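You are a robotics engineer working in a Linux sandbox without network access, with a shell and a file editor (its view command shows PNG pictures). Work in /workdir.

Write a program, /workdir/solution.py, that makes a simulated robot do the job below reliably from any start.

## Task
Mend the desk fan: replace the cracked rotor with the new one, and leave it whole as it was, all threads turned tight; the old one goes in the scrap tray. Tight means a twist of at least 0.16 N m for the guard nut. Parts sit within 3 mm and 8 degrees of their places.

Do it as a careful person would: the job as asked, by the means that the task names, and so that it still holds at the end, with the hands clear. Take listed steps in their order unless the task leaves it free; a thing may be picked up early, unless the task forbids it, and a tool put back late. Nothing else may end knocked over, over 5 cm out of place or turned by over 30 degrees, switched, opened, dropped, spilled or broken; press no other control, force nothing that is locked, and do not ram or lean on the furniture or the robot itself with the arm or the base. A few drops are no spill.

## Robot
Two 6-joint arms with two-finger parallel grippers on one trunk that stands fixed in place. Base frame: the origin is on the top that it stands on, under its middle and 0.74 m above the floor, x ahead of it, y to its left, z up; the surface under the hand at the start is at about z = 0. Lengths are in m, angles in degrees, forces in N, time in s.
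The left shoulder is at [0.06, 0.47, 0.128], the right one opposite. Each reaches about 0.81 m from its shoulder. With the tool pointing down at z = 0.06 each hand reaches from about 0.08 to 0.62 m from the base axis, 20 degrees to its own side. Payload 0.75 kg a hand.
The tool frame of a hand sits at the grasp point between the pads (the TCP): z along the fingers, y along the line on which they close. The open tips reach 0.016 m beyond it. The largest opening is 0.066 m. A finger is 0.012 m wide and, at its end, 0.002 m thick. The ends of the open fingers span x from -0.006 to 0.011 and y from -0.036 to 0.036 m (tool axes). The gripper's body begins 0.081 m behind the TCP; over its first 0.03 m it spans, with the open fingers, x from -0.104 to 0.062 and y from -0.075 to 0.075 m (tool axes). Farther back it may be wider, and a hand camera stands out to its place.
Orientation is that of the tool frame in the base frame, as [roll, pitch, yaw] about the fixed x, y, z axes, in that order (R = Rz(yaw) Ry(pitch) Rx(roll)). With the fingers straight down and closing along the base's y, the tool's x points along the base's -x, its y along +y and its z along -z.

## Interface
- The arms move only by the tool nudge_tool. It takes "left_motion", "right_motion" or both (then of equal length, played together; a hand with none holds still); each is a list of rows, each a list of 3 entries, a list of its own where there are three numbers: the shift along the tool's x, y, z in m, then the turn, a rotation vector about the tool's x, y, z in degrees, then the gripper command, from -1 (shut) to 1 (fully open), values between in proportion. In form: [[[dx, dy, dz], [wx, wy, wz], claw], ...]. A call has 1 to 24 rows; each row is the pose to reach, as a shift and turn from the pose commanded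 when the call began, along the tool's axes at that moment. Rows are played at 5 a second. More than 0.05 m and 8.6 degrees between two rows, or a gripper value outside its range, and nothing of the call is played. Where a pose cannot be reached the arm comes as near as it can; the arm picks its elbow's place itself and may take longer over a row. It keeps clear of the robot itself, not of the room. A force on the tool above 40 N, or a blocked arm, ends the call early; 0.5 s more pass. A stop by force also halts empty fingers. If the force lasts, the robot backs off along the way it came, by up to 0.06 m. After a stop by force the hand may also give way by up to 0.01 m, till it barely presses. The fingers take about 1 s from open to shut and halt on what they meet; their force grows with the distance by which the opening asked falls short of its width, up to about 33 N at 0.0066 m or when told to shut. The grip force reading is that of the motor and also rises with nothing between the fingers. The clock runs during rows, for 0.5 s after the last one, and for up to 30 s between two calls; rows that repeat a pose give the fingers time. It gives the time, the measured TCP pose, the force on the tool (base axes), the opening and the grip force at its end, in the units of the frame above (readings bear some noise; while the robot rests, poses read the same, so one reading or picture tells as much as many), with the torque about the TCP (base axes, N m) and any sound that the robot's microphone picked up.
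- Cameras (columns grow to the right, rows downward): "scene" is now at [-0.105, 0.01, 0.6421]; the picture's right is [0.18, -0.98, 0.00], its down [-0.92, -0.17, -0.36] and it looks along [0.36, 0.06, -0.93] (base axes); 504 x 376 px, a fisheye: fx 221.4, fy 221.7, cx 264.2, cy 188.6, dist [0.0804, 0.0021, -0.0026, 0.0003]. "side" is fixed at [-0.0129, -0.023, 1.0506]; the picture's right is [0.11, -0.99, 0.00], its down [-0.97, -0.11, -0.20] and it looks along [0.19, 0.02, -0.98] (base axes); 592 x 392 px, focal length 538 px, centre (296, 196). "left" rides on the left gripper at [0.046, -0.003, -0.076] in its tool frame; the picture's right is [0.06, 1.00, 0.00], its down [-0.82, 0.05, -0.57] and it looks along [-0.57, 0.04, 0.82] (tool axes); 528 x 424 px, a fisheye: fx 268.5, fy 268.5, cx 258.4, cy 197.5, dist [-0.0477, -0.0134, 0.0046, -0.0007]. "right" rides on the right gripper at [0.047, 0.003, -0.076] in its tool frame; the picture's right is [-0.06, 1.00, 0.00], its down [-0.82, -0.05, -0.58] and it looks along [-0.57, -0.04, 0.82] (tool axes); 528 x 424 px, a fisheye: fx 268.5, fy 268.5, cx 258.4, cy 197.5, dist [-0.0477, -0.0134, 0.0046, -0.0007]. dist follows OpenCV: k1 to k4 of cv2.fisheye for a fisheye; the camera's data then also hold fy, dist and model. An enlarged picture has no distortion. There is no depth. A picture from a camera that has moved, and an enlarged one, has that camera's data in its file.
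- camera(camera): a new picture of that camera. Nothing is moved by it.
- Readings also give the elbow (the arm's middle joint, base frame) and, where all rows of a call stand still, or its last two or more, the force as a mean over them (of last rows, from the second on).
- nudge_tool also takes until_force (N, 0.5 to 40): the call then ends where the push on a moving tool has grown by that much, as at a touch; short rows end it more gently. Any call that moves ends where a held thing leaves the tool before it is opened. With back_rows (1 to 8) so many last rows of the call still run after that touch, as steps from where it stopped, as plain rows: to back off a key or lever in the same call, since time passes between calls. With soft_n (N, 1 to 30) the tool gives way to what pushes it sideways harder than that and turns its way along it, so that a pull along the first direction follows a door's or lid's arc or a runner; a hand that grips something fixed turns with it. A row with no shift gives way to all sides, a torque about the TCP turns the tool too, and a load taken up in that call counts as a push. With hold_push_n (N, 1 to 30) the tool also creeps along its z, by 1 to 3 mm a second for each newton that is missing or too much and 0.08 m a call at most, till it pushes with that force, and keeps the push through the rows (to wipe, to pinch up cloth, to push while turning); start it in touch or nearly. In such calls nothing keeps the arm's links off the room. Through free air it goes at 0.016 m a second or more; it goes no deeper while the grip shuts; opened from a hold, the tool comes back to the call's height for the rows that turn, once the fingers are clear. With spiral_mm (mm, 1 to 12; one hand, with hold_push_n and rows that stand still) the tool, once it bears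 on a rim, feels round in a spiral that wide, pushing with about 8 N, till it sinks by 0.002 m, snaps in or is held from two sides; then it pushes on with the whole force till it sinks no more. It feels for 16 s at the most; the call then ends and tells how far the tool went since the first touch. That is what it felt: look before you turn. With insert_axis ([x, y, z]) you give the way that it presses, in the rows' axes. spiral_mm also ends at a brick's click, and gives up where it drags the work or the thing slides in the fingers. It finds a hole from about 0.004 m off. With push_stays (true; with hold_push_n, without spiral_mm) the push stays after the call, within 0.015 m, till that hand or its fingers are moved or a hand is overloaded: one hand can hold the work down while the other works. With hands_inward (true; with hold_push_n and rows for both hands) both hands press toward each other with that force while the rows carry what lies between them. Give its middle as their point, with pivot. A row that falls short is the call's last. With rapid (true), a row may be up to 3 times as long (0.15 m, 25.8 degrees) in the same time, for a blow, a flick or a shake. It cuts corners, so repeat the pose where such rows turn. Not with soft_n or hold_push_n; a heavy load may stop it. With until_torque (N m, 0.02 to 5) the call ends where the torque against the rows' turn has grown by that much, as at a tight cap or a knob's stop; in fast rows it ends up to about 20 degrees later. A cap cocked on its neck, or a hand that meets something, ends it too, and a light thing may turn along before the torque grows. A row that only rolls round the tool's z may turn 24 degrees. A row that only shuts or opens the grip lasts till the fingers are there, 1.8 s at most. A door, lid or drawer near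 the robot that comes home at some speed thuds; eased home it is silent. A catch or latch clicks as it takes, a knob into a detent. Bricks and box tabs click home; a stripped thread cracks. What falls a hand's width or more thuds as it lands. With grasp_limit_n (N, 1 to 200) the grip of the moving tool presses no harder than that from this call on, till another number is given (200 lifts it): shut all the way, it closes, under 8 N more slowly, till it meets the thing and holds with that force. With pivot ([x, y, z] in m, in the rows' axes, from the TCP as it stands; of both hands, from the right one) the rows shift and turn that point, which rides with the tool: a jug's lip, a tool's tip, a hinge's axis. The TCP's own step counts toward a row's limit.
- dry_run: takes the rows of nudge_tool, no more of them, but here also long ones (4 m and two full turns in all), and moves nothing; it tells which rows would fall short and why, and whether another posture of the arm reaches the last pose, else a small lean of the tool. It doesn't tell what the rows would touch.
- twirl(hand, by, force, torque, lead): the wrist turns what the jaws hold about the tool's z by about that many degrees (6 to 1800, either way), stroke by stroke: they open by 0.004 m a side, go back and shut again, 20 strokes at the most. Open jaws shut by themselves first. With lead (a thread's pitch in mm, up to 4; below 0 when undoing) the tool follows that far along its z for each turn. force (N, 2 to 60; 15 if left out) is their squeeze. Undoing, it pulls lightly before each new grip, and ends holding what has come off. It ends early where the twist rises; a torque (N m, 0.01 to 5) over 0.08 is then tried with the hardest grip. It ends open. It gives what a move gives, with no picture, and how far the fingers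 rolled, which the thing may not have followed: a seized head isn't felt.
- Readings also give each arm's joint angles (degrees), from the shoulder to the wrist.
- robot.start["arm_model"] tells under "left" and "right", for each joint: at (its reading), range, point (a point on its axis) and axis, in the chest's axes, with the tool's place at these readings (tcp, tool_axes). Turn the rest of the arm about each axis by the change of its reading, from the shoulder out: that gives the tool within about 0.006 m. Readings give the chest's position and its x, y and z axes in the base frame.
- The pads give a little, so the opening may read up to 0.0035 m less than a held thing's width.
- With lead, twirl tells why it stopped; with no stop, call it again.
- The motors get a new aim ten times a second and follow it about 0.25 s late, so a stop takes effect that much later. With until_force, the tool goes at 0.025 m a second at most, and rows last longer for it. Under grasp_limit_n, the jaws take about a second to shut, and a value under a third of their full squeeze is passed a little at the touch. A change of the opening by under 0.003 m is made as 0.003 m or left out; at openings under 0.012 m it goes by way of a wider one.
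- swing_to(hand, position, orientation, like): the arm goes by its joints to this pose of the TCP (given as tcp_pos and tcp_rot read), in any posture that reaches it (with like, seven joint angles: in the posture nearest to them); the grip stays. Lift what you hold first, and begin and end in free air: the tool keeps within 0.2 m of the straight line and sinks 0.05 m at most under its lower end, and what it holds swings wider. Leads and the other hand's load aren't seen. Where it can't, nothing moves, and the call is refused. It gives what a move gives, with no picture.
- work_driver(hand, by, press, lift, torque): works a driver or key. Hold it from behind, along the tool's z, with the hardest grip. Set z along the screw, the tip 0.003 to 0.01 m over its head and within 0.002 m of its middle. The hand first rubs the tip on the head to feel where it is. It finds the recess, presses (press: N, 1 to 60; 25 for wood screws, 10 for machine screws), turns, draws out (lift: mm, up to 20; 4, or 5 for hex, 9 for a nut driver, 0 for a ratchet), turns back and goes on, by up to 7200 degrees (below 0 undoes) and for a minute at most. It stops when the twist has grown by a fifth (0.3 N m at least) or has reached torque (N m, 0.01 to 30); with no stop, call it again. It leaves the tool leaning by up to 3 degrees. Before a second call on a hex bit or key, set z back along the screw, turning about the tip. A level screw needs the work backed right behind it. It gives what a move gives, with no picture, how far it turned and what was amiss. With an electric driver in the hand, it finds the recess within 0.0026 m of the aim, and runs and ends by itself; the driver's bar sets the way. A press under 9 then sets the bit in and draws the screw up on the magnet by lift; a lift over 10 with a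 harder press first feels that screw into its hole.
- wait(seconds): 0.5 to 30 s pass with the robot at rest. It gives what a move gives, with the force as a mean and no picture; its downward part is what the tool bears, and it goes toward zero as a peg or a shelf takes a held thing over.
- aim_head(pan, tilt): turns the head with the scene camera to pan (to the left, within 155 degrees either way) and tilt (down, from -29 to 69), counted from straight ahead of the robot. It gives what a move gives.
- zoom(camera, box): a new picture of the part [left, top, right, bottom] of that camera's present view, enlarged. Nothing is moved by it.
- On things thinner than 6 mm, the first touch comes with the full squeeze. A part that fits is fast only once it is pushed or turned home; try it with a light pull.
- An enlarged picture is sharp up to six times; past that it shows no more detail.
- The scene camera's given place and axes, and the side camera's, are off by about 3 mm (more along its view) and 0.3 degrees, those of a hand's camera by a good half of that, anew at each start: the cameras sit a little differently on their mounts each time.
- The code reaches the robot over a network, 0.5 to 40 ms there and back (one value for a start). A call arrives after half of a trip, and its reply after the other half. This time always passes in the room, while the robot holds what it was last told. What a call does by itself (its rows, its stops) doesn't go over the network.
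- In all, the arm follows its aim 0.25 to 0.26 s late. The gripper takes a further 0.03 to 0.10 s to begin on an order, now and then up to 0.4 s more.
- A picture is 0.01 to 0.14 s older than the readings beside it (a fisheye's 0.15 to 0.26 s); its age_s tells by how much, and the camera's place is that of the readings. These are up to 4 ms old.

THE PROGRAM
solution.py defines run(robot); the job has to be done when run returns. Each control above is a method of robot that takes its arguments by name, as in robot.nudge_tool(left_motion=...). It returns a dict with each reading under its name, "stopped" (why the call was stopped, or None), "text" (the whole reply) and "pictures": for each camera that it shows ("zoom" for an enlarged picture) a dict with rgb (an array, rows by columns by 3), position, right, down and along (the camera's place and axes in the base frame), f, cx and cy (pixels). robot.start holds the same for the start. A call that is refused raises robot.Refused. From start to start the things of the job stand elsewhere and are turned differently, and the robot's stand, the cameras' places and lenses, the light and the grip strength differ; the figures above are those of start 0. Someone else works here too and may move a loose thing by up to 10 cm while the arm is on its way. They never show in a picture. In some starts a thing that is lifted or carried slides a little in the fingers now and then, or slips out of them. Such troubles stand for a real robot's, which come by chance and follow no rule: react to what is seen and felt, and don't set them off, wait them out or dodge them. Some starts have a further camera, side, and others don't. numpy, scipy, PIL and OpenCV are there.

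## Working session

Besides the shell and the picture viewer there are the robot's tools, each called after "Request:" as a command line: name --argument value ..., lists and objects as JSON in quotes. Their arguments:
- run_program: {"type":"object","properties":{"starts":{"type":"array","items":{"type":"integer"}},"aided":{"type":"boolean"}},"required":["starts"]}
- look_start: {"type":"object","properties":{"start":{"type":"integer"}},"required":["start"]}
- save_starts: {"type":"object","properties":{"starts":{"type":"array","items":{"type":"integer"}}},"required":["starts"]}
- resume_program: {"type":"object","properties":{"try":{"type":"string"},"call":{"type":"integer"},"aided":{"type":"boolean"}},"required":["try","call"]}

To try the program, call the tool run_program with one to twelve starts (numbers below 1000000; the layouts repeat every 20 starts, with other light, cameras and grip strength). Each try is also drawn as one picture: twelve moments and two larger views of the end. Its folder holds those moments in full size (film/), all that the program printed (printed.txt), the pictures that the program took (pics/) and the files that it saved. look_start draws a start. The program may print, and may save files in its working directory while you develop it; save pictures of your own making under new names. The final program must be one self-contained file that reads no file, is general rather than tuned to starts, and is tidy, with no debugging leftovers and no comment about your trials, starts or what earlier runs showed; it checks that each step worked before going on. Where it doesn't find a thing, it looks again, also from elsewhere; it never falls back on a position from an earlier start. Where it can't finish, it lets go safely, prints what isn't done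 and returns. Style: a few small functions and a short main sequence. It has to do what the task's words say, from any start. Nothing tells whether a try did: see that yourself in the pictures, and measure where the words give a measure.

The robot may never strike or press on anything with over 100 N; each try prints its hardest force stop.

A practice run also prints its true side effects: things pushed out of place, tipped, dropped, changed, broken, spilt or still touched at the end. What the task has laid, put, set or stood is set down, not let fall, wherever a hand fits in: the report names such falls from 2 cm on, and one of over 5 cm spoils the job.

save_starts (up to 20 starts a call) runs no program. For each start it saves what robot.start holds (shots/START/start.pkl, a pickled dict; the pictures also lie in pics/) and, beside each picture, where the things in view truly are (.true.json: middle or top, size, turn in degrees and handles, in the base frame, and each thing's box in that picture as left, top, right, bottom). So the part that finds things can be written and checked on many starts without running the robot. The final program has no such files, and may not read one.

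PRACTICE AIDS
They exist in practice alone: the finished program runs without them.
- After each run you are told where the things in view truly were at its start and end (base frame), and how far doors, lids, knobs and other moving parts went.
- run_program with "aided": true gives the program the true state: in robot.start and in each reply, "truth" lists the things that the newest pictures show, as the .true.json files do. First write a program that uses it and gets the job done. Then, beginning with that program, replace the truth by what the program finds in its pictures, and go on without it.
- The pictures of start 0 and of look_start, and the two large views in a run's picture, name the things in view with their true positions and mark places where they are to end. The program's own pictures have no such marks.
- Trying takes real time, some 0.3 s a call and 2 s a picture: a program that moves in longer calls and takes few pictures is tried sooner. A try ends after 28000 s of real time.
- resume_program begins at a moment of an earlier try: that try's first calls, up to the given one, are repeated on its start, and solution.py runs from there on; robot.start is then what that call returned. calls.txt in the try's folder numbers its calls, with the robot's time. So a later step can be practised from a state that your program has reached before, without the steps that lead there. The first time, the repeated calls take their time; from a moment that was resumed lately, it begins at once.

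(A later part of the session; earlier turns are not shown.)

```bash
cd /workdir; ls; wc -l src/*; cat src/1_geometry.py src/2_vision.py
```

```text
bak
dev
pics
runs
shots
solution.py
src
start0
   80 src/1_geometry.py
  277 src/2_vision.py
  263 src/3_hand.py
   96 src/4_bench.py
  367 src/5_steps.py
 1083 total
"""Mends a desk fan: nuts and guard off, cracked rotor to the scrap tray, new rotor on, guard and nuts back.

Poses are 4 x 4 matrices in the base frame; lengths are in m, angles in degrees. The fan's frame has its origin in
the top face of the seated guard and its x axis through the two studs. Parts are found by colour with the scene
camera and measured by fitting their outlines. The arms read a little off, so each hand measures a part again with
its own camera, close up, before it touches it.
"""
from collections import namedtuple

import cv2
import numpy as np
from numpy.linalg import inv, norm
from scipy.spatial.transform import Rotation


class Trouble(Exception):
    """A step did not work out."""


# ---------------------------------------------------------------- Poses

UP = np.array([0.0, 0.0, 1.0])


def turn(vector):
    return Rotation.from_rotvec(vector, degrees=True).as_matrix()


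def turn_of(rotation):
    return Rotation.from_matrix(rotation).as_rotvec(degrees=True)


def pose(position=(0, 0, 0), rotation=np.eye(3)):
    T = np.eye(4)
    T[:3, :3], T[:3, 3] = rotation, position
    return T


def spin(yaw):
    return pose(rotation=turn(UP * yaw))


def above(T, height):
    return pose(UP * height) @ T


def apply(T, points):
    return np.asarray(points) @ T[:3, :3].T + T[:3, 3]


def moved(T, step):
    return pose(T[:3, 3] + step[:3], turn(step[3:]) @ T[:3, :3])


def offset(T, start):
    """The shift and turn, in base axes, that lead from start to T."""
    return np.r_[T[:3, 3] - start[:3, 3], turn_of(T[:3, :3] @ start[:3, :3].T)]


def bearing(vector):
    return np.degrees(np.arctan2(vector[1], vector[0]))


def wrapped(angle, period=360):
    return (angle + period / 2) % period - period / 2


def apart(A, B):
    return norm(A[:2, 3] - B[:2, 3])


def tilt_of(T):
    return np.degrees(np.arccos(np.clip(T[2, 2], -1, 1)))


def hand_down(yaw, lean=0.0):
    """A tool that points down, with its camera opposite to yaw and leaning back to that side."""
    return spin(yaw) @ pose(rotation=turn([0, 180 - lean, 0]))


# ---------------------------------------------------------------- Pictures

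def is_mat(r, g, b):
    return (g > 1.2 * r) & (g > 40) & (b < 1.13 * g) & (b > 0.75 * g)


class View:
    """A picture with its camera, white-balanced on the mat; hand is the one that carries the camera."""

    def __init__(self, picture, hand=None, gain=None):
        self.eye = np.array(picture['position'])
        self.axes = np.array([picture['right'], picture['down'], picture['along']])
        self.focal = np.array([picture['f'], picture.get('fy', picture['f'])])
        self.centre = np.array([picture['cx'], picture['cy']])
        self.fisheye = picture['dist'] if picture.get('model') == 'fisheye' else None
        self.hand = hand
        if hand:
            self.tool, self.opening = hand.at, hand.opening
            self.eye = apply(hand.true_from_read, self.eye) + hand.at[:3, :3] @ hand.camera_error
            self.axes = self.axes @ hand.true_from_read[:3, :3].T
        rgb = picture['rgb'].astype(np.float32)
        if gain is None:
            mat = rgb[is_mat(*rgb.transpose(2, 0, 1))]
            gain = [105, 165, 160] / np.median(mat, 0) if len(mat) > 500 else np.ones(3)
        self.gain = gain
        self.rgb = (rgb * gain).astype(np.float32)
        self.size = np.array(rgb.shape[1::-1])

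    def bent(self, angle):
        return angle * np.polyval([*self.fisheye[::-1], 1], angle**2)

    def pixels(self, points):
        q = (np.asarray(points) - self.eye) @ self.axes.T
        if self.fisheye is None:
            return self.centre + self.focal * q[..., :2] / np.maximum(q[..., 2:], 1e-6)
        r = norm(q[..., :2], axis=-1, keepdims=True) + 1e-12
        return self.centre + self.focal * q[..., :2] / r * self.bent(np.arctan2(r, q[..., 2:]))

    def sample(self, pixels):
        uv = np.asarray(pixels, np.float32)
        return cv2.remap(self.rgb, uv[..., 0], uv[..., 1], cv2.INTER_LINEAR, borderMode=cv2.BORDER_REPLICATE)

    def shows(self, points):
        """Which points are in the picture and not behind the fingers."""
        uv = self.pixels(points)
        inside = np.all((uv > 4) & (uv < self.size - 5), -1)
        if not self.hand:
            return inside
        if self.fisheye is not None:
            inside &= norm(uv - self.centre, axis=-1) < 0.93 * self.focal[0]
        eye = apply(inv(self.tool), self.eye)
        ray = apply(inv(self.tool), points) - eye
        slope = ray / np.maximum(-ray[..., :1], 1e-6)
        front, back = eye + slope * (eye[0] - 0.006), eye + slope * (eye[0] + 0.009)
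        outside = np.maximum(np.abs(front[..., 1]) - self.opening / 2, 0)
        finger = (np.abs(back[..., 1]) > self.opening / 2 - 0.002) & (front[..., 2] < np.maximum(0.025 - 0.8 * outside, -0.005))
        return inside & ~finger & (front[..., 2] > -0.062)


CELL = 0.003
TABLE = np.stack(np.meshgrid(np.arange(-0.12, 0.68, CELL), np.arange(-0.56, 0.56, CELL), [0.0], indexing='ij'), -1)[:, :, 0]


def distances(point):
    return norm(TABLE[..., :2] - point[:2], axis=-1)


def plan_view(view, colour, level):
    """Where that colour is seen on a level plane, as a mask over TABLE."""
    points = TABLE + UP * level
    return (colour(*view.sample(view.pixels(points)).transpose(2, 0, 1)) & view.shows(points)).astype(np.uint8)


def patches(view, part):
    """The middles of the clearest patches that have the part's colour and about its size."""
    mask, width = plan_view(view, part.colour, part.level).astype(np.float32), part.size / CELL
    score = cv2.GaussianBlur(mask, (0, 0), width / 3) - cv2.GaussianBlur(mask, (0, 0), width / 1.5)
    peaks = (score == cv2.dilate(score, np.ones((int(width) | 1,) * 2))) & (score > 0.07)
    return TABLE[peaks][np.argsort(-score[peaks])[:6], :2]


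# ---------------------------------------------------------------- Outlines of the parts
# An outline is a table of edge points: position, tangent, outward direction and the colour step across the edge.

GREY, YELLOW, BLUE = np.array([0.6, 0, -1]) / 45, np.array([1, 0, -1]) / 80, np.array([0, -1, 1]) / 35
PALE, BRIGHT, DARK = np.array([1, 1, 0]) / 100, np.array([0.3, 0.3, 0.4]) / 50, np.array([0, -1, 0]) / 70
RED = np.array([1, -1, 0]) / 40
STUD = 0.09


def edge_table(points, tangents, outward, colour):
    return np.hstack([points, *(np.broadcast_to(c, points.shape) for c in (tangents, outward, colour))])


def circle(radius, z, colour, count, side=1):
    a = (np.arange(count) + 0.5) * 2 * np.pi / count
    outward = np.stack([np.cos(a), np.sin(a), 0 * a], 1)
    return edge_table(outward * radius + UP * z, np.cross(UP, outward), side * outward, colour)


def line(a, b, outward, colour, count):
    a, along = np.array(a), np.subtract(b, a)
    return edge_table(a + np.outer((np.arange(count) + 0.5) / count, along), along / norm(along), outward, colour)


def facing(edges, eye):
    return np.sum(edges[:, 6:9] * (eye - edges[:, :3]), 1) > 0


def slab(edges, thickness, eye, bevel=0.0):
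    """The silhouette of a plate with these top edges: of a side that faces the eye, the lower edge shows."""
    edges = edges.copy()
    edges[:, 2] -= np.where(facing(edges, eye), thickness - bevel, bevel)
    side = np.cross(edges[:, 3:6], eye - edges[:, :3])
    side *= np.sign(np.sum(side * edges[:, 6:9], 1, keepdims=True)) / norm(side, axis=1, keepdims=True)
    edges[:, :3] += bevel * (side - edges[:, 6:9])
    return edges


def lugs(z, colour):
    ends = [line((0.1022 * s, -0.01, z), (0.1022 * s, 0.01, z), (s, 0, 0), colour, 7) for s in (-1, 1)]
    sides = [line((0.081 * s, 0.0119 * t, z), (0.1 * s, 0.0119 * t, z), (0, t, 0), colour, 7) for s in (-1, 1) for t in (-1, 1)]
    return np.vstack(ends + sides)


def nut_edges(eye):
    return slab(circle(0.01305, 0.015, YELLOW, 48), 0.01, eye)


def guard_edges(eye):
    rim = circle(0.075, 0, GREY, 120)
    return slab(np.vstack([rim[np.abs(rim[:, 1]) > 0.016], circle(0.0704, 0, GREY, 100, -1), lugs(0, GREY)]), 0.004, eye)


def housing_edges(eye):
    rim, inner = circle(0.0753, -0.004, BLUE, 120), circle(0.0716, -0.004, BRIGHT, 100, -1)
    rim[facing(rim, eye), 9:] = BRIGHT
    return np.vstack([rim[np.abs(rim[:, 1]) > 0.016], inner[facing(inner, eye)], slab(lugs(-0.004, BLUE), 0.008, eye, 0.0015)])


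def blade_edges():
    """The three blades' borders, from knots of radius (mm), angle and height (mm)."""
    knots = np.array([(20, -27.6, 0.6), (34, -28.7, 0.6), (48, -27, 0.7), (61.5, -21.4, 0.9), (64.4, 12, 6),
                      (64.3, 43, 10.1), (57.3, 73.3, 13.8), (45, 62.5, 13.3), (33, 54.4, 13.3), (20, 48.2, 13)])
    borders = []
    for first, t in ((0, np.linspace(0.2, 0.85, 9)), (3, np.linspace(0.15, 0.97, 22)), (6, np.linspace(0.05, 0.75, 9))):
        curve = np.polyfit(np.linspace(0, 1, 4), knots[first:first + 4], 3)[::-1]
        r, a, z = np.polynomial.polynomial.polyval([t, t + 0.001], curve)
        for b in np.radians([a, a + 120, a + 240]):
            p, q = np.stack([r * np.cos(b), r * np.sin(b), z], -1) / 1000
            along = (q - p) / norm(q - p, axis=1, keepdims=True)
            borders.append(edge_table(p, along, np.cross(along, UP), PALE))
    return np.vstack(borders)


def tray_edges(eye):
    sides = [(turn(UP * a)[:, 0], turn(UP * a)[:, 1]) for a in (0, 90, 180, 270)]
    rim = [line(0.088 * n - 0.07 * t + 0.03 * UP, 0.088 * n + 0.07 * t + 0.03 * UP, n, RED, 20) for n, t in sides]
    return slab(np.vstack(rim), 0.03, eye)


BLADES = blade_edges()
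FINGERS = np.vstack([line(np.multiply(a, (1, s, 1)), np.multiply(b, (1, s, 1)), np.multiply(outward, (1, s, 1)), DARK, count)
                     for s in (-1, 1) for a, b, outward, count in (
                         ((-0.0013, 0.033, 0.0135), (-0.0111, 0.033, -0.043), (0, -1, 0), 14),
                         ((0.0, 0.033, 0.0163), (0.007, 0.033, 0.0163), (0, -1, 0), 5),
                         ((0.0096, 0.0352, 0.014), (0.017, 0.043, -0.016), (1, 0, 0), 12))])

# A part shows in a plan view as a patch of some colour, level and size, whose middle is within slack of its own.
# period is that of its symmetry (0 if round), rest the height of its origin when it stands on the mat, grip the
# height of the TCP over that origin, and width what the fingers read on it.
Part = namedtuple('Part', 'name edges colour level size slack period rest grip width', defaults=(0.0, 0.0, 0.0))
NUT = Part('nut', nut_edges, lambda r, g, b: (r > b + 55) & (g > b + 40) & (b < 0.6 * r),
           0.012, 0.026, 0.012, 0, 0.0, 0.0225, 0.0246)
GUARD = Part('guard', guard_edges, lambda r, g, b: (g < 140) & (g < r + 42) & (r < g + 15) & (b < g + 15),
             0.006, 0.15, 0.02, 180, 0.004, 0.020, 0.0344)
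NEW_ROTOR = Part('new rotor', lambda eye: BLADES, lambda r, g, b: (r > 165) & (np.abs(r - b) < 35),
                 0.01, 0.125, 0.02, 120, 0.0, 0.0335, 0.0324)
OLD_ROTOR = NEW_ROTOR._replace(name='cracked rotor', colour=lambda r, g, b: (r > b + 30) & (g > b + 15) & (b > 0.5 * r))
HOUSING = Part('fan', housing_edges, lambda r, g, b: (b > g + 15) | (g < r + 42) & (r < g + 35) & (b < 160),
               0.08, 0.17, 0.035, 180, 0.099)
COVERED_FAN = HOUSING._replace(edges=guard_edges)
TRAY = Part('scrap tray', tray_edges, lambda r, g, b: r > g + 50, 0.02, 0.2, 0.025, 90)


def behind(part, disc, radius):
    """The part without the edges that a disc hides; disc is its pose in the part's frame."""
    def edges(eye):
        table = part.edges(eye)
        a, b = apply(inv(disc), eye), apply(inv(disc), table[:, :3])
        crossing = a + (b - a) * a[2] / (a[2] - b[:, 2:])
        return table[(norm(crossing, axis=1) > radius) | (b[:, 2] > 0)]
    return part._replace(edges=edges)


def about(part, x):
    """The part with its origin moved to the stud at x."""
    stud = np.r_[x, np.zeros(11)]
    return part._replace(edges=lambda eye: part.edges(eye + stud[:3]) - stud)


def with_nut(part, x):
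    """The part with a nut on the stud at x."""
    rest, nut = behind(part, pose((x, 0, 0.01)), 0.017), about(NUT, -x)
    return part._replace(edges=lambda eye: np.vstack([rest.edges(eye), nut.edges(eye)]))


# ---------------------------------------------------------------- Fitting outlines to a picture

def seen_edges(view, T, outline):
    """The visible edge points, with their pixels and their outward normals in the picture."""
    edges = outline(apply(inv(T), view.eye))
    edges = edges[view.shows(apply(T, edges[:, :3]))]
    uv, along, out = (view.pixels(apply(T, edges[:, :3] + 1e-4 * d)) for d in (0, edges[:, 3:6], edges[:, 6:9]))
    normals = (along - uv)[:, ::-1] * [1, -1] / (norm(along - uv, axis=1, keepdims=True) + 1e-12)
    return edges, uv, normals * np.sign(np.sum(normals * (out - uv), 1, keepdims=True))


def nearest_steps(view, uv, normals, colours, reach):
    """How far along each normal the expected colour step lies (px), and how strong it is."""
    steps = np.arange(-reach - 1.5, reach + 1.6, 0.5)
    across, along = uv[:, None] + normals[:, None] * steps[:, None], (normals[:, ::-1] * [1, -1])[:, None]
    profile = np.einsum('ijk,ik->ij', sum(view.sample(across + s * along) for s in (-1, 0, 1)) / 3, colours)
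    drop, steps = profile[:, :-4] - profile[:, 4:], steps[2:-2]
    peak = (drop[:, 1:-1] >= drop[:, :-2]) & (drop[:, 1:-1] > drop[:, 2:])
    best = 1 + np.argmax(np.minimum(drop[:, 1:-1], 1.5) * peak * (1 - 0.4 * (steps[1:-1] / reach)**2), 1)
    rows = np.arange(len(uv))
    a, b, c = (drop[rows, best + i] for i in (-1, 0, 1))
    return steps[best] + 0.25 * (a - c) / np.minimum(a - 2 * b + c, -1e-6), b * peak[rows, best - 1]


def refine(view, T, outline, spread, prior, reaches=(8, 6, 4, 3, 2, 2)):
    """The pose near T whose outline fits best, held to prior within spread, and which of its edge points fit."""
    trust = 1 / np.asarray(spread)**2
    for reach in reaches:
        edges, uv, normals = seen_edges(view, T, outline)
        if len(edges) < 12:
            return T, np.zeros(1)
        shift, strength = nearest_steps(view, uv, normals, edges[:, 9:], reach)
        J = np.stack([np.sum((view.pixels(apply(moved(T, step), edges[:, :3])) - uv) * normals, 1) / step.sum()
                      for step in np.diag([1e-4] * 3 + [0.05] * 3)], 1)
        x = np.zeros(6)
        for scale in np.geomspace(reach, max(0.5, reach / 4), 6):
            weight = np.clip(2 * strength - 0.3, 0, 1) / (1 + ((shift - J @ x) / scale)**2)**2
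            x = np.linalg.solve(J.T * weight @ J + np.diag(trust), J.T * weight @ shift - trust * offset(T, prior))
        T = moved(T, x)
    DEBUG.update(uv=uv, n=normals, shift=shift, miss=shift - J @ x, strength=strength, edges=edges, sd=np.sqrt(np.diag(inv(J.T * weight @ J + np.diag(trust)))))  #DEV
    return T, (np.abs(shift - J @ x) < 1) & (strength > 0.25)


def best_shift(view, T, outline, span):
    """The level shift of T, up to span, that lays its outline best on the picture: (score, pose)."""
    edges, _, normals = seen_edges(view, T, outline)
    if len(edges) < 12:
        return -1.0, T
    every = 1 + len(edges) // 120
    edges, normals = edges[::every], normals[::every]
    steps = np.linspace(-span, span, 1 + 2 * int(np.ceil(span * view.focal[0] / (3 * norm(T[:3, 3] - view.eye)))))
    shifts = np.stack(np.meshgrid(steps, steps, [0.0]), -1).reshape(-1, 3)
    uv = view.pixels(apply(T, edges[:, :3]) + shifts[:, None])
    contrast = np.einsum('ijk,jk->ij', view.sample(uv - 2 * normals) - view.sample(uv + 2 * normals), edges[:, 9:])
    scores = np.clip(contrast, -0.5, 1).sum(1) * every
    return scores.max(), pose(shifts[scores.argmax()]) @ T


def fit(view, part, guess, span, yaw_span=0, rise=0.006, tilt=3.0):
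    """The part's pose within about span, yaw_span, rise and tilt of guess, and the quality of the fit (0 to 1)."""
    yaws = np.arange(-yaw_span, yaw_span + 1, 6) if part.period else [0]
    spread, fits = [span, span, rise] + ([tilt, tilt, 4] if part.period else [0.1] * 3), []
    for z in np.linspace(-rise, rise, 3 if rise < 0.008 else 7):
        starts = sorted((best_shift(view, above(guess, z) @ spin(yaw), part.edges, span) for yaw in yaws), key=lambda s: -s[0])
        fits += [refine(view, T, part.edges, spread, pose(guess[:3, 3], T[:3, :3])) for _, T in starts[:2]]
    log_fit(view, part, guess, fits, spread)  #DEV
    T, fitting = max(fits, key=lambda found: found[1].sum())
    return T, fitting.mean()
```

```bash
cd /workdir; cat src/3_hand.py src/4_bench.py
```

```text
# ---------------------------------------------------------------- Arms

STIFFNESS = np.array([150, 150, 250, 50, 80, 13])  # of the joints, in N m a radian
OPEN, WRIST, ARM = 0.066, 0.2, 0.606  # the widest opening, TCP to wrist, and wrist to shoulder at full stretch
LOW, HIGH = 0.19, 0.33  # the heights at which a hand travels: over the fan, and over what stands behind it
NEAREST = 0.3  # the least distance from the shoulder at which it does so
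SAG, MOST_BIAS = np.array([0, 0, 0.004, 0, 0, 0]), np.array([0.007, 0.007, 0.007, 2, 2, 2])


def camera_pose(picture):
    axes = np.array([picture['right'], picture['down'], picture['along']]).T
    return pose(picture['position'], Rotation.from_matrix(axes).as_matrix())


def between(A, B, step=0.035):
    x = offset(B, A)
    count = int(max(1, np.ceil(norm(x[:3]) / step), np.ceil(norm(x[3:]) / 8)))
    return [moved(A, x * i / count) for i in range(1, count + 1)]


def play(paths, **options):
    """Moves the hands along their paths, in step; False where the torque that was asked for stopped them."""
    hand = next(iter(paths))
    for i in range(0, len(paths[hand]), 24):
        rows = {h.side + '_motion': [h.row(T) for T in path[i:i + 24]] for h, path in paths.items()}
        reply = hand.robot.nudge_tool(**rows, **options)
        stopped = reply['stopped'] or 'out of reach' * ('out of reach' in reply['text'])
        for h in (hand, hand.other):
            h.read(reply)
            if 'force' in stopped or stopped and h in paths:
                h.aim = h.at
            elif h in paths:
                h.aim = paths[h][i:i + 24][-1]
        if 'torque' in stopped:
            return False
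        if stopped:
            raise Trouble(stopped)
    return True


class Hand:
    """An arm with its gripper and camera. at is the tool's pose and aim the one commanded, both without the tilt
    by which the readings are off. load is the part that it carries, held that part's pose in the tool frame, and
    put where it last stood each part. Nothing tall stands nearer than free_ahead."""

    def __init__(self, robot, side):
        self.robot, self.side, self.other = robot, side, None
        self.model = robot.start['arm_model'][side]
        self.shoulder = np.add(self.model['point'][1], robot.start['chest position'])
        self.inward = -np.sign(self.shoulder[1])
        self.tilt, self.bias, self.claw = np.zeros(3), SAG, 1.0
        self.load, self.held, self.put, self.free_ahead = None, np.eye(4), {}, 0.0
        self.read(robot.start)
        self.aim = self.at
        picture = robot.start['pictures'][side]
        self.mount = inv(camera_pose(picture)) @ self.at
        fingers, fitting = refine(View(picture), self.at, lambda eye: FINGERS, [0.003] * 3 + [0.05] * 3, self.at, (14, 10, 6, 4, 3, 2))
        self.camera_error = -(inv(self.at) @ fingers)[:3, 3] * (fitting.mean() > 0.6)
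        log(side, 'camera error', f1(self.camera_error * 1000), 'q %.2f' % fitting.mean())  #DEV

    def read(self, reply):
        position, angles, torque, self.joints, self.opening = (
            reply[f'{self.side}_{key}'] for key in ('tcp_pos', 'tcp_rot', 'wrist_torque', 'joint angles', 'opening'))
        T = pose(position, Rotation.from_euler('xyz', angles, degrees=True).as_matrix())
        self.at, self.twist = self.as_read(T, -1), -T[:3, 2] @ torque
        self.wound, self.heard = self.inward * self.joints[6], reply['text']
        self.force = np.array(reply[self.side + '_force'])  #DEV

    def row(self, T):
        step = inv(self.as_read(self.aim)) @ self.as_read(T)
        return [step[:3, 3].tolist(), turn_of(step[:3, :3]).tolist(), self.claw]

    def sync(self):
        """Parks, and commands that pose outright, since all rows count from the commanded one."""
        self.park()
        T = self.as_read(self.aim)
        angles = Rotation.from_matrix(T[:3, :3]).as_euler('xyz', degrees=True)
        self.read(self.robot.swing_to(hand=self.side, position=T[:3, 3].tolist(), orientation=angles.tolist(), like=self.joints))

    # Poses

    def heading(self, T):
        return bearing(T[:3, 3] - self.shoulder)

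    def reach(self, T):
        return norm(T[:2, 3] - self.shoulder[:2])

    def as_read(self, T, sign=1):
        """A pose of the tool as the arm reads it; sign -1 leads back."""
        return moved(T, np.r_[0, 0, 0, sign * turn(UP * self.heading(T)) @ self.tilt])

    def set_tilt(self, tilt):
        aim, at, self.tilt = self.as_read(self.aim), self.as_read(self.at), tilt
        self.aim, self.at = self.as_read(aim, -1), self.as_read(at, -1)
        log('  tilt', self.side, f1(self.tilt))  #DEV

    def level_by(self, T):
        """Learns the tilt of the readings from the measured pose of a level part; gives that pose without it."""
        seen = inv(self.at) @ T
        self.set_tilt(self.tilt + turn(-UP * self.heading(self.at)) @ np.degrees(np.cross(UP, T[:3, 2])))
        return self.at @ seen

    def facing(self, T, rolls=(0, 45, -45, 90, -90, 150, -150)):
        """The pose T of the load, turned about its own axis so that the wrist comes to stand at the first of these
        rolls that suits the arm."""
        poses = [T @ spin(self.heading(T) - roll - bearing(-(T @ inv(self.held))[:, 0])) for roll in rolls]
        return next((P for P in poses if self.at_ease(above(P @ inv(self.held), 0.025))), poses[0])

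    def raised(self, T, degrees):
        """T swung up about the shoulder."""
        axis = np.cross(T[:3, 3] - self.shoulder, UP)
        return pose(self.shoulder, turn(axis * degrees / norm(axis))) @ pose(-self.shoulder) @ T

    def at_ease(self, T):
        """Whether the arm is neither stretched out at T nor folded back, where its elbow would meet the wall."""
        wrist = (apply(self.as_read(T), -WRIST * UP) - self.shoulder) / ARM
        return norm(wrist) < 0.965 and np.degrees(np.arcsin(wrist[2] / norm(wrist)) + np.arccos(norm(wrist))) < 92

    def within_reach(self, T):
        """T, leaning toward the shoulder or away from it as far as the arm asks."""
        axis = np.cross(T[:3, 3] - self.shoulder, UP)
        leans = (moved(T, np.r_[0, 0, 0, axis * lean / norm(axis)]) for lean in sorted(range(-60, 60), key=abs))
        return next(filter(self.at_ease, leans), T)

    def pushing(self, T, force):
        """The command beyond T at which the soft joints push down with that force."""
        F, axes, points = np.eye(4), [], []
        for i in (0, 1, 3, 4, 5, 6):
            axes.append(F[:3, :3] @ self.model['axis'][i])
            points.append(apply(F, self.model['point'][i]))
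            F = pose(points[-1], turn(axes[-1] * (self.joints[i] - self.model['at'][i]))) @ pose(-points[-1]) @ F
        levers = np.cross(axes, apply(F, self.model['tcp']) - np.array(points))
        give = -force * levers[:, 2] / STIFFNESS
        return moved(T, np.r_[give @ levers, np.degrees(give @ axes)])

    # Moves

    def follow(self, poses, step=0.035):
        """Goes straight from pose to pose, and comes to rest."""
        play({self: [T for A, B in zip([self.aim] + poses, poses) for T in between(A, B, step)] + poses[-1:]})

    def travel(self, T):
        """Takes the load, or the empty tool, to T: up, round the shoulder and down."""
        T = self.within_reach(T @ inv(self.held))
        a, b = (np.r_[self.heading(P), max(self.reach(P), NEAREST), turn_of(hand_down(self.heading(P))[:3, :3].T @ P[:3, :3])]
                for P in (self.aim, T))
        count = int(np.ceil(max(abs(b[0] - a[0]) / 3.5 + norm(b[2:] - a[2:]) / 8, abs(b[1] - a[1]) / 0.03, 1)))
        way = [self.aloft(heading, reach, 0) @ pose(rotation=turn(twist)) for heading, reach, *twist in np.linspace(a, b, count + 1)]
        ahead = max(P[0, 3] for P in way) + 0.05 + (self.load.size / 2 if self.load else 0)
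        height = max(self.aim[2, 3], T[2, 3], LOW if ahead < self.free_ahead else HIGH)
        self.follow([self.within_reach(above(P, height)) for P in way] + [T])

    def aloft(self, heading, reach, height, lean=0):
        return pose((*self.shoulder[:2], height)) @ spin(heading) @ pose((reach, 0, 0)) @ hand_down(0, lean)

    def lookout(self, heading, reach, lean=0):
        """Goes to a high pose; heading counts toward the other arm."""
        T = self.within_reach(self.aloft(self.inward * heading, reach, HIGH, lean))
        if norm(T - self.aim) > 0.001:
            self.travel(T @ self.held)

    def park(self):
        self.lookout(12, NEAREST)

    def settle(self, T, within=0.001):
        """Brings the load, or the empty tool, to T. It comes from above, so that the shoulder's play is always
        taken up the same way, and learns how far off the arm comes to rest."""
        T = self.within_reach(T @ inv(self.held))
        for _ in range(6):
            miss = offset(T, self.at)
            if norm(miss[:2]) < within and abs(miss[2]) < max(within, 0.002) and norm(miss[3:]) < 1.5:
                break
            arc = [self.raised(moved(T, self.bias), a) for a in (3.5, 2, 1, 0.5, 0.2, 0, 0)]
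            play({self: between(self.aim, arc[0]) + arc})
            self.bias = SAG + np.clip(self.bias - SAG + 0.7 * offset(T, self.at), -MOST_BIAS, MOST_BIAS)
        log('  settle', _, f1(offset(T, self.at) * K6), 'bias', f1(self.bias * K6))  #DEV
        if norm(offset(T, self.at)[:3]) > within + 0.004:
            self.bias = SAG
            raise Trouble(f'the {self.side} hand is blocked')

    def touch_down(self, stalls=2):
        """Sinks by small steps until the tool stalls that often in a row; at first from the shoulder alone, which
        keeps it on its line."""
        heights = [self.at[2, 3]]
        for step in range(16):
            self.follow([self.raised(self.aim, np.degrees(-0.004 / self.reach(self.at))) if step < 3 else above(self.aim, -0.004)])
            heights.append(self.at[2, 3])
            log('    sink', f1([1000 * (heights[-2] - heights[-1])]), f1(self.at[:3, 3] * 1000), self.force)  #DEV
            if len(heights) > stalls and heights[-1 - stalls] - heights[-1] < 0.0012 * stalls:
                return
        raise Trouble(f'the {self.load.name} finds nothing to stand on')

    def lift(self, height):
        """Swings up from the shoulder until the tool has risen that far."""
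        goal = self.at[2, 3] + height
        for _ in range(12):
            missing = goal - self.at[2, 3]
            if missing > 0:
                self.follow([self.raised(self.aim, np.degrees((missing + 0.003) / self.reach(self.at)))], 0.008)

    def relax(self):
        """Takes back whatever the tool presses with."""
        self.follow([moved(self.at, self.bias)], 0.01)

    def roll(self, degrees, rate=22, pitch=0.0, **options):
        count = int(np.ceil(abs(degrees) / rate)) or 1
        return play({self: [self.aim @ pose(UP * pitch * a / 360, turn(UP * a)) for a in np.linspace(0, degrees, count + 1)[1:]]}, **options)

    def spread(self, opening):
        self.claw = float(np.clip(2 * opening / OPEN - 1, -1, 1))
        play({self: [self.aim] * 2})

    def shut(self, width):
        self.spread(0)
        if abs(self.opening - width) > 0.003:
            raise Trouble(f'the {self.side} fingers hold {self.opening:.4f} m, not {width} m')

    def carry(self, part, T):
        self.load, self.held = part, inv(self.at) @ T

    def unload(self):
        self.load, self.held = None, np.eye(4)

    def release(self):
        """Opens the fingers and draws them back."""
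        self.relax()
        self.unload()
        if self.claw == -1:
            self.spread(self.opening + 0.014)
        self.lift(0.004)
        self.follow([self.aim @ pose(-UP * 0.035)], 0.01)

    # Sight

    def look(self):
        picture = self.robot.camera(camera=self.side)['pictures'][self.side]
        read = camera_pose(picture) @ self.mount
        self.at = self.as_read(read, -1)
        self.true_from_read = self.at @ inv(read)
        return View(picture, self)

    def check_load(self):
        """Measures anew how the load sits in the fingers, where it may slide and tip; gives the picture."""
        view = self.look()
        if not self.load:
            return view
        for tip in (0, 12, -12, 24, -24):
            guess = self.at @ pose(UP * 0.01, turn([0, tip, 0])) @ pose(-UP * 0.01) @ self.held
            T, quality = fit(view, self.load, guess, 0.008, 6, 0.005, 6)
            if quality > 0.6:
                self.held = inv(self.at) @ T
                return view
        raise Trouble(f'the {self.load.name} has slipped')

    def measure(self, part, guess, span=0.006, yaw_span=0, rise=0.004, tilt=1.0, least=0.55):
        """The pose of a part that lies near guess, as this arm finds it."""
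        view = self.check_load()
        if self.load and self.load is not GUARD:
            part = behind(part, inv(guess) @ self.at @ self.held @ pose(UP * 0.009), self.load.size / 2 + 0.004)
        T, quality = fit(view, part, guess, span, yaw_span, rise, tilt)
        if quality < least:
            raise Trouble(f'the {part.name} is not where it was')
        return T
# ---------------------------------------------------------------- The bench as a whole

NUT_ROOM, GUARD_ROOM = 0.06, 0.11


class Bench:
    """The two hands, where the things were last seen, and how far the work has got."""

    def __init__(self, robot):
        self.robot = robot
        self.hands = self.left, self.right = Hand(robot, 'left'), Hand(robot, 'right')
        self.left.other, self.right.other = self.right, self.left
        self.fan = None
        self.on_fan = {'guard', 'cracked rotor', -STUD, STUD}
        self.undone = {-STUD: 0, STUD: 0}

    def outline(self):
        """The fan as it looks now."""
        part = COVERED_FAN if 'guard' in self.on_fan else HOUSING
        for x in self.on_fan & {-STUD, STUD}:
            part = with_nut(part, x)
        return part

    def nearer_hand(self, T):
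        return min(self.hands, key=lambda hand: hand.reach(T))

    def park(self):
        for hand in self.hands:
            hand.park()

    def sync(self):
        for hand in self.hands:
            hand.sync()

    def scene(self, pan=0, tilt=62):
        self.robot.aim_head(pan=pan, tilt=tilt)
        return View(self.robot.camera(camera='scene')['pictures']['scene'])

    def views(self):
        """Ever more pictures of the bench: from the head, then from the free hands."""
        self.park()
        for pan in (0, -35, 35):
            yield self.scene(pan)
        for hand in self.hands:
            if not hand.load:
                for heading, reach in ((30, 0.33), (60, 0.4), (85, 0.34)):
                    hand.lookout(heading, reach, 10)
                    yield hand.look()
                hand.park()

    def enlarged(self, view, T, radius):
        half = int(np.clip(view.focal[0] * radius / norm(T[:3, 3] - view.eye), 44, 150))
        u, v = np.clip(view.pixels(T[:3, 3]), half, view.size - half).astype(int).tolist()
        reply = self.robot.zoom(camera=view.hand.side if view.hand else 'scene', box=[u - half, v - half, u + half, v + half])
        return View(reply['pictures']['zoom'], view.hand, view.gain)

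    def find(self, part, near=None):
        """The pose of a part on the bench; of several, the one nearest to near."""
        for view in self.views():
            guesses = [pose((*xy, part.rest)) @ spin(-90) for xy in patches(view, part)]
            if near is not None:
                guesses = sorted([near] + guesses, key=lambda T: apart(T, near))
            for guess in guesses:
                if view.shows(apply(guess, circle(part.size / 2, 0, DARK, 20)[:, :3])).mean() < 0.9:
                    continue
                span = part.slack
                T, quality = fit(self.enlarged(view, guess, 0.11 + span), part, guess, span, part.period // 2, 0.004, 1)
                if quality > 0.55:
                    if view.hand:
                        view.hand.park()
                    return pose((*T[:2, 3], part.rest)) @ spin(bearing(T[:, 0]))
        raise Trouble(f'the {part.name} is not to be seen')

    def find_fan(self):
        fan = self.find(self.outline(), self.fan)
        along = [0, -1, 0, 0] if self.fan is None else self.fan[:, 0]
        self.fan = fan if fan[:, 0] @ along > 0 else fan @ spin(180)

    def free_spot(self, hand, radius):
        """A pose on the mat with that much room round it, handy for the hand and well clear of tall things. A spot
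        for a nut leaves room for the guard."""
        mat = cv2.morphologyEx(plan_view(self.scene(), is_mat, 0), cv2.MORPH_CLOSE, np.ones((3, 3)))
        to_things, to_back = (cv2.distanceTransform(np.ascontiguousarray(m), cv2.DIST_L2, 5) * CELL
                              for m in (mat, np.maximum.accumulate(mat[::-1])[::-1]))
        self.left.free_ahead = self.right.free_ahead = TABLE[(to_back == 0) & (np.abs(TABLE[..., 1]) < 0.33), 0].min(initial=0.6)
        log('  free ahead %.3f' % hand.free_ahead)  #DEV
        to_fan, to_pole = distances(self.fan[:, 3]), distances(np.zeros(2))
        for hand, radius in ((self.nearer_hand(self.fan), GUARD_ROOM), (hand, radius))[radius == GUARD_ROOM:]:
            reach = distances(hand.shoulder)
            margin = np.min([to_things - radius, to_back - 0.15, to_fan - 0.215, to_pole - 0.18, reach - 0.28, 0.5 - reach], 0)
            best = np.unravel_index(np.argmax(np.minimum(margin, 0.01) - 0.02 * (to_pole + to_fan)), margin.shape)
            to_things = np.minimum(to_things, distances(TABLE[best]) - radius + 0.02)
            log('  spot', f1(TABLE[best] * 1000), 'margin %.3f' % margin[best])  #DEV
        if margin[best] < -0.025:
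            raise Trouble('there is no room on the mat')
        return pose(TABLE[best])
```

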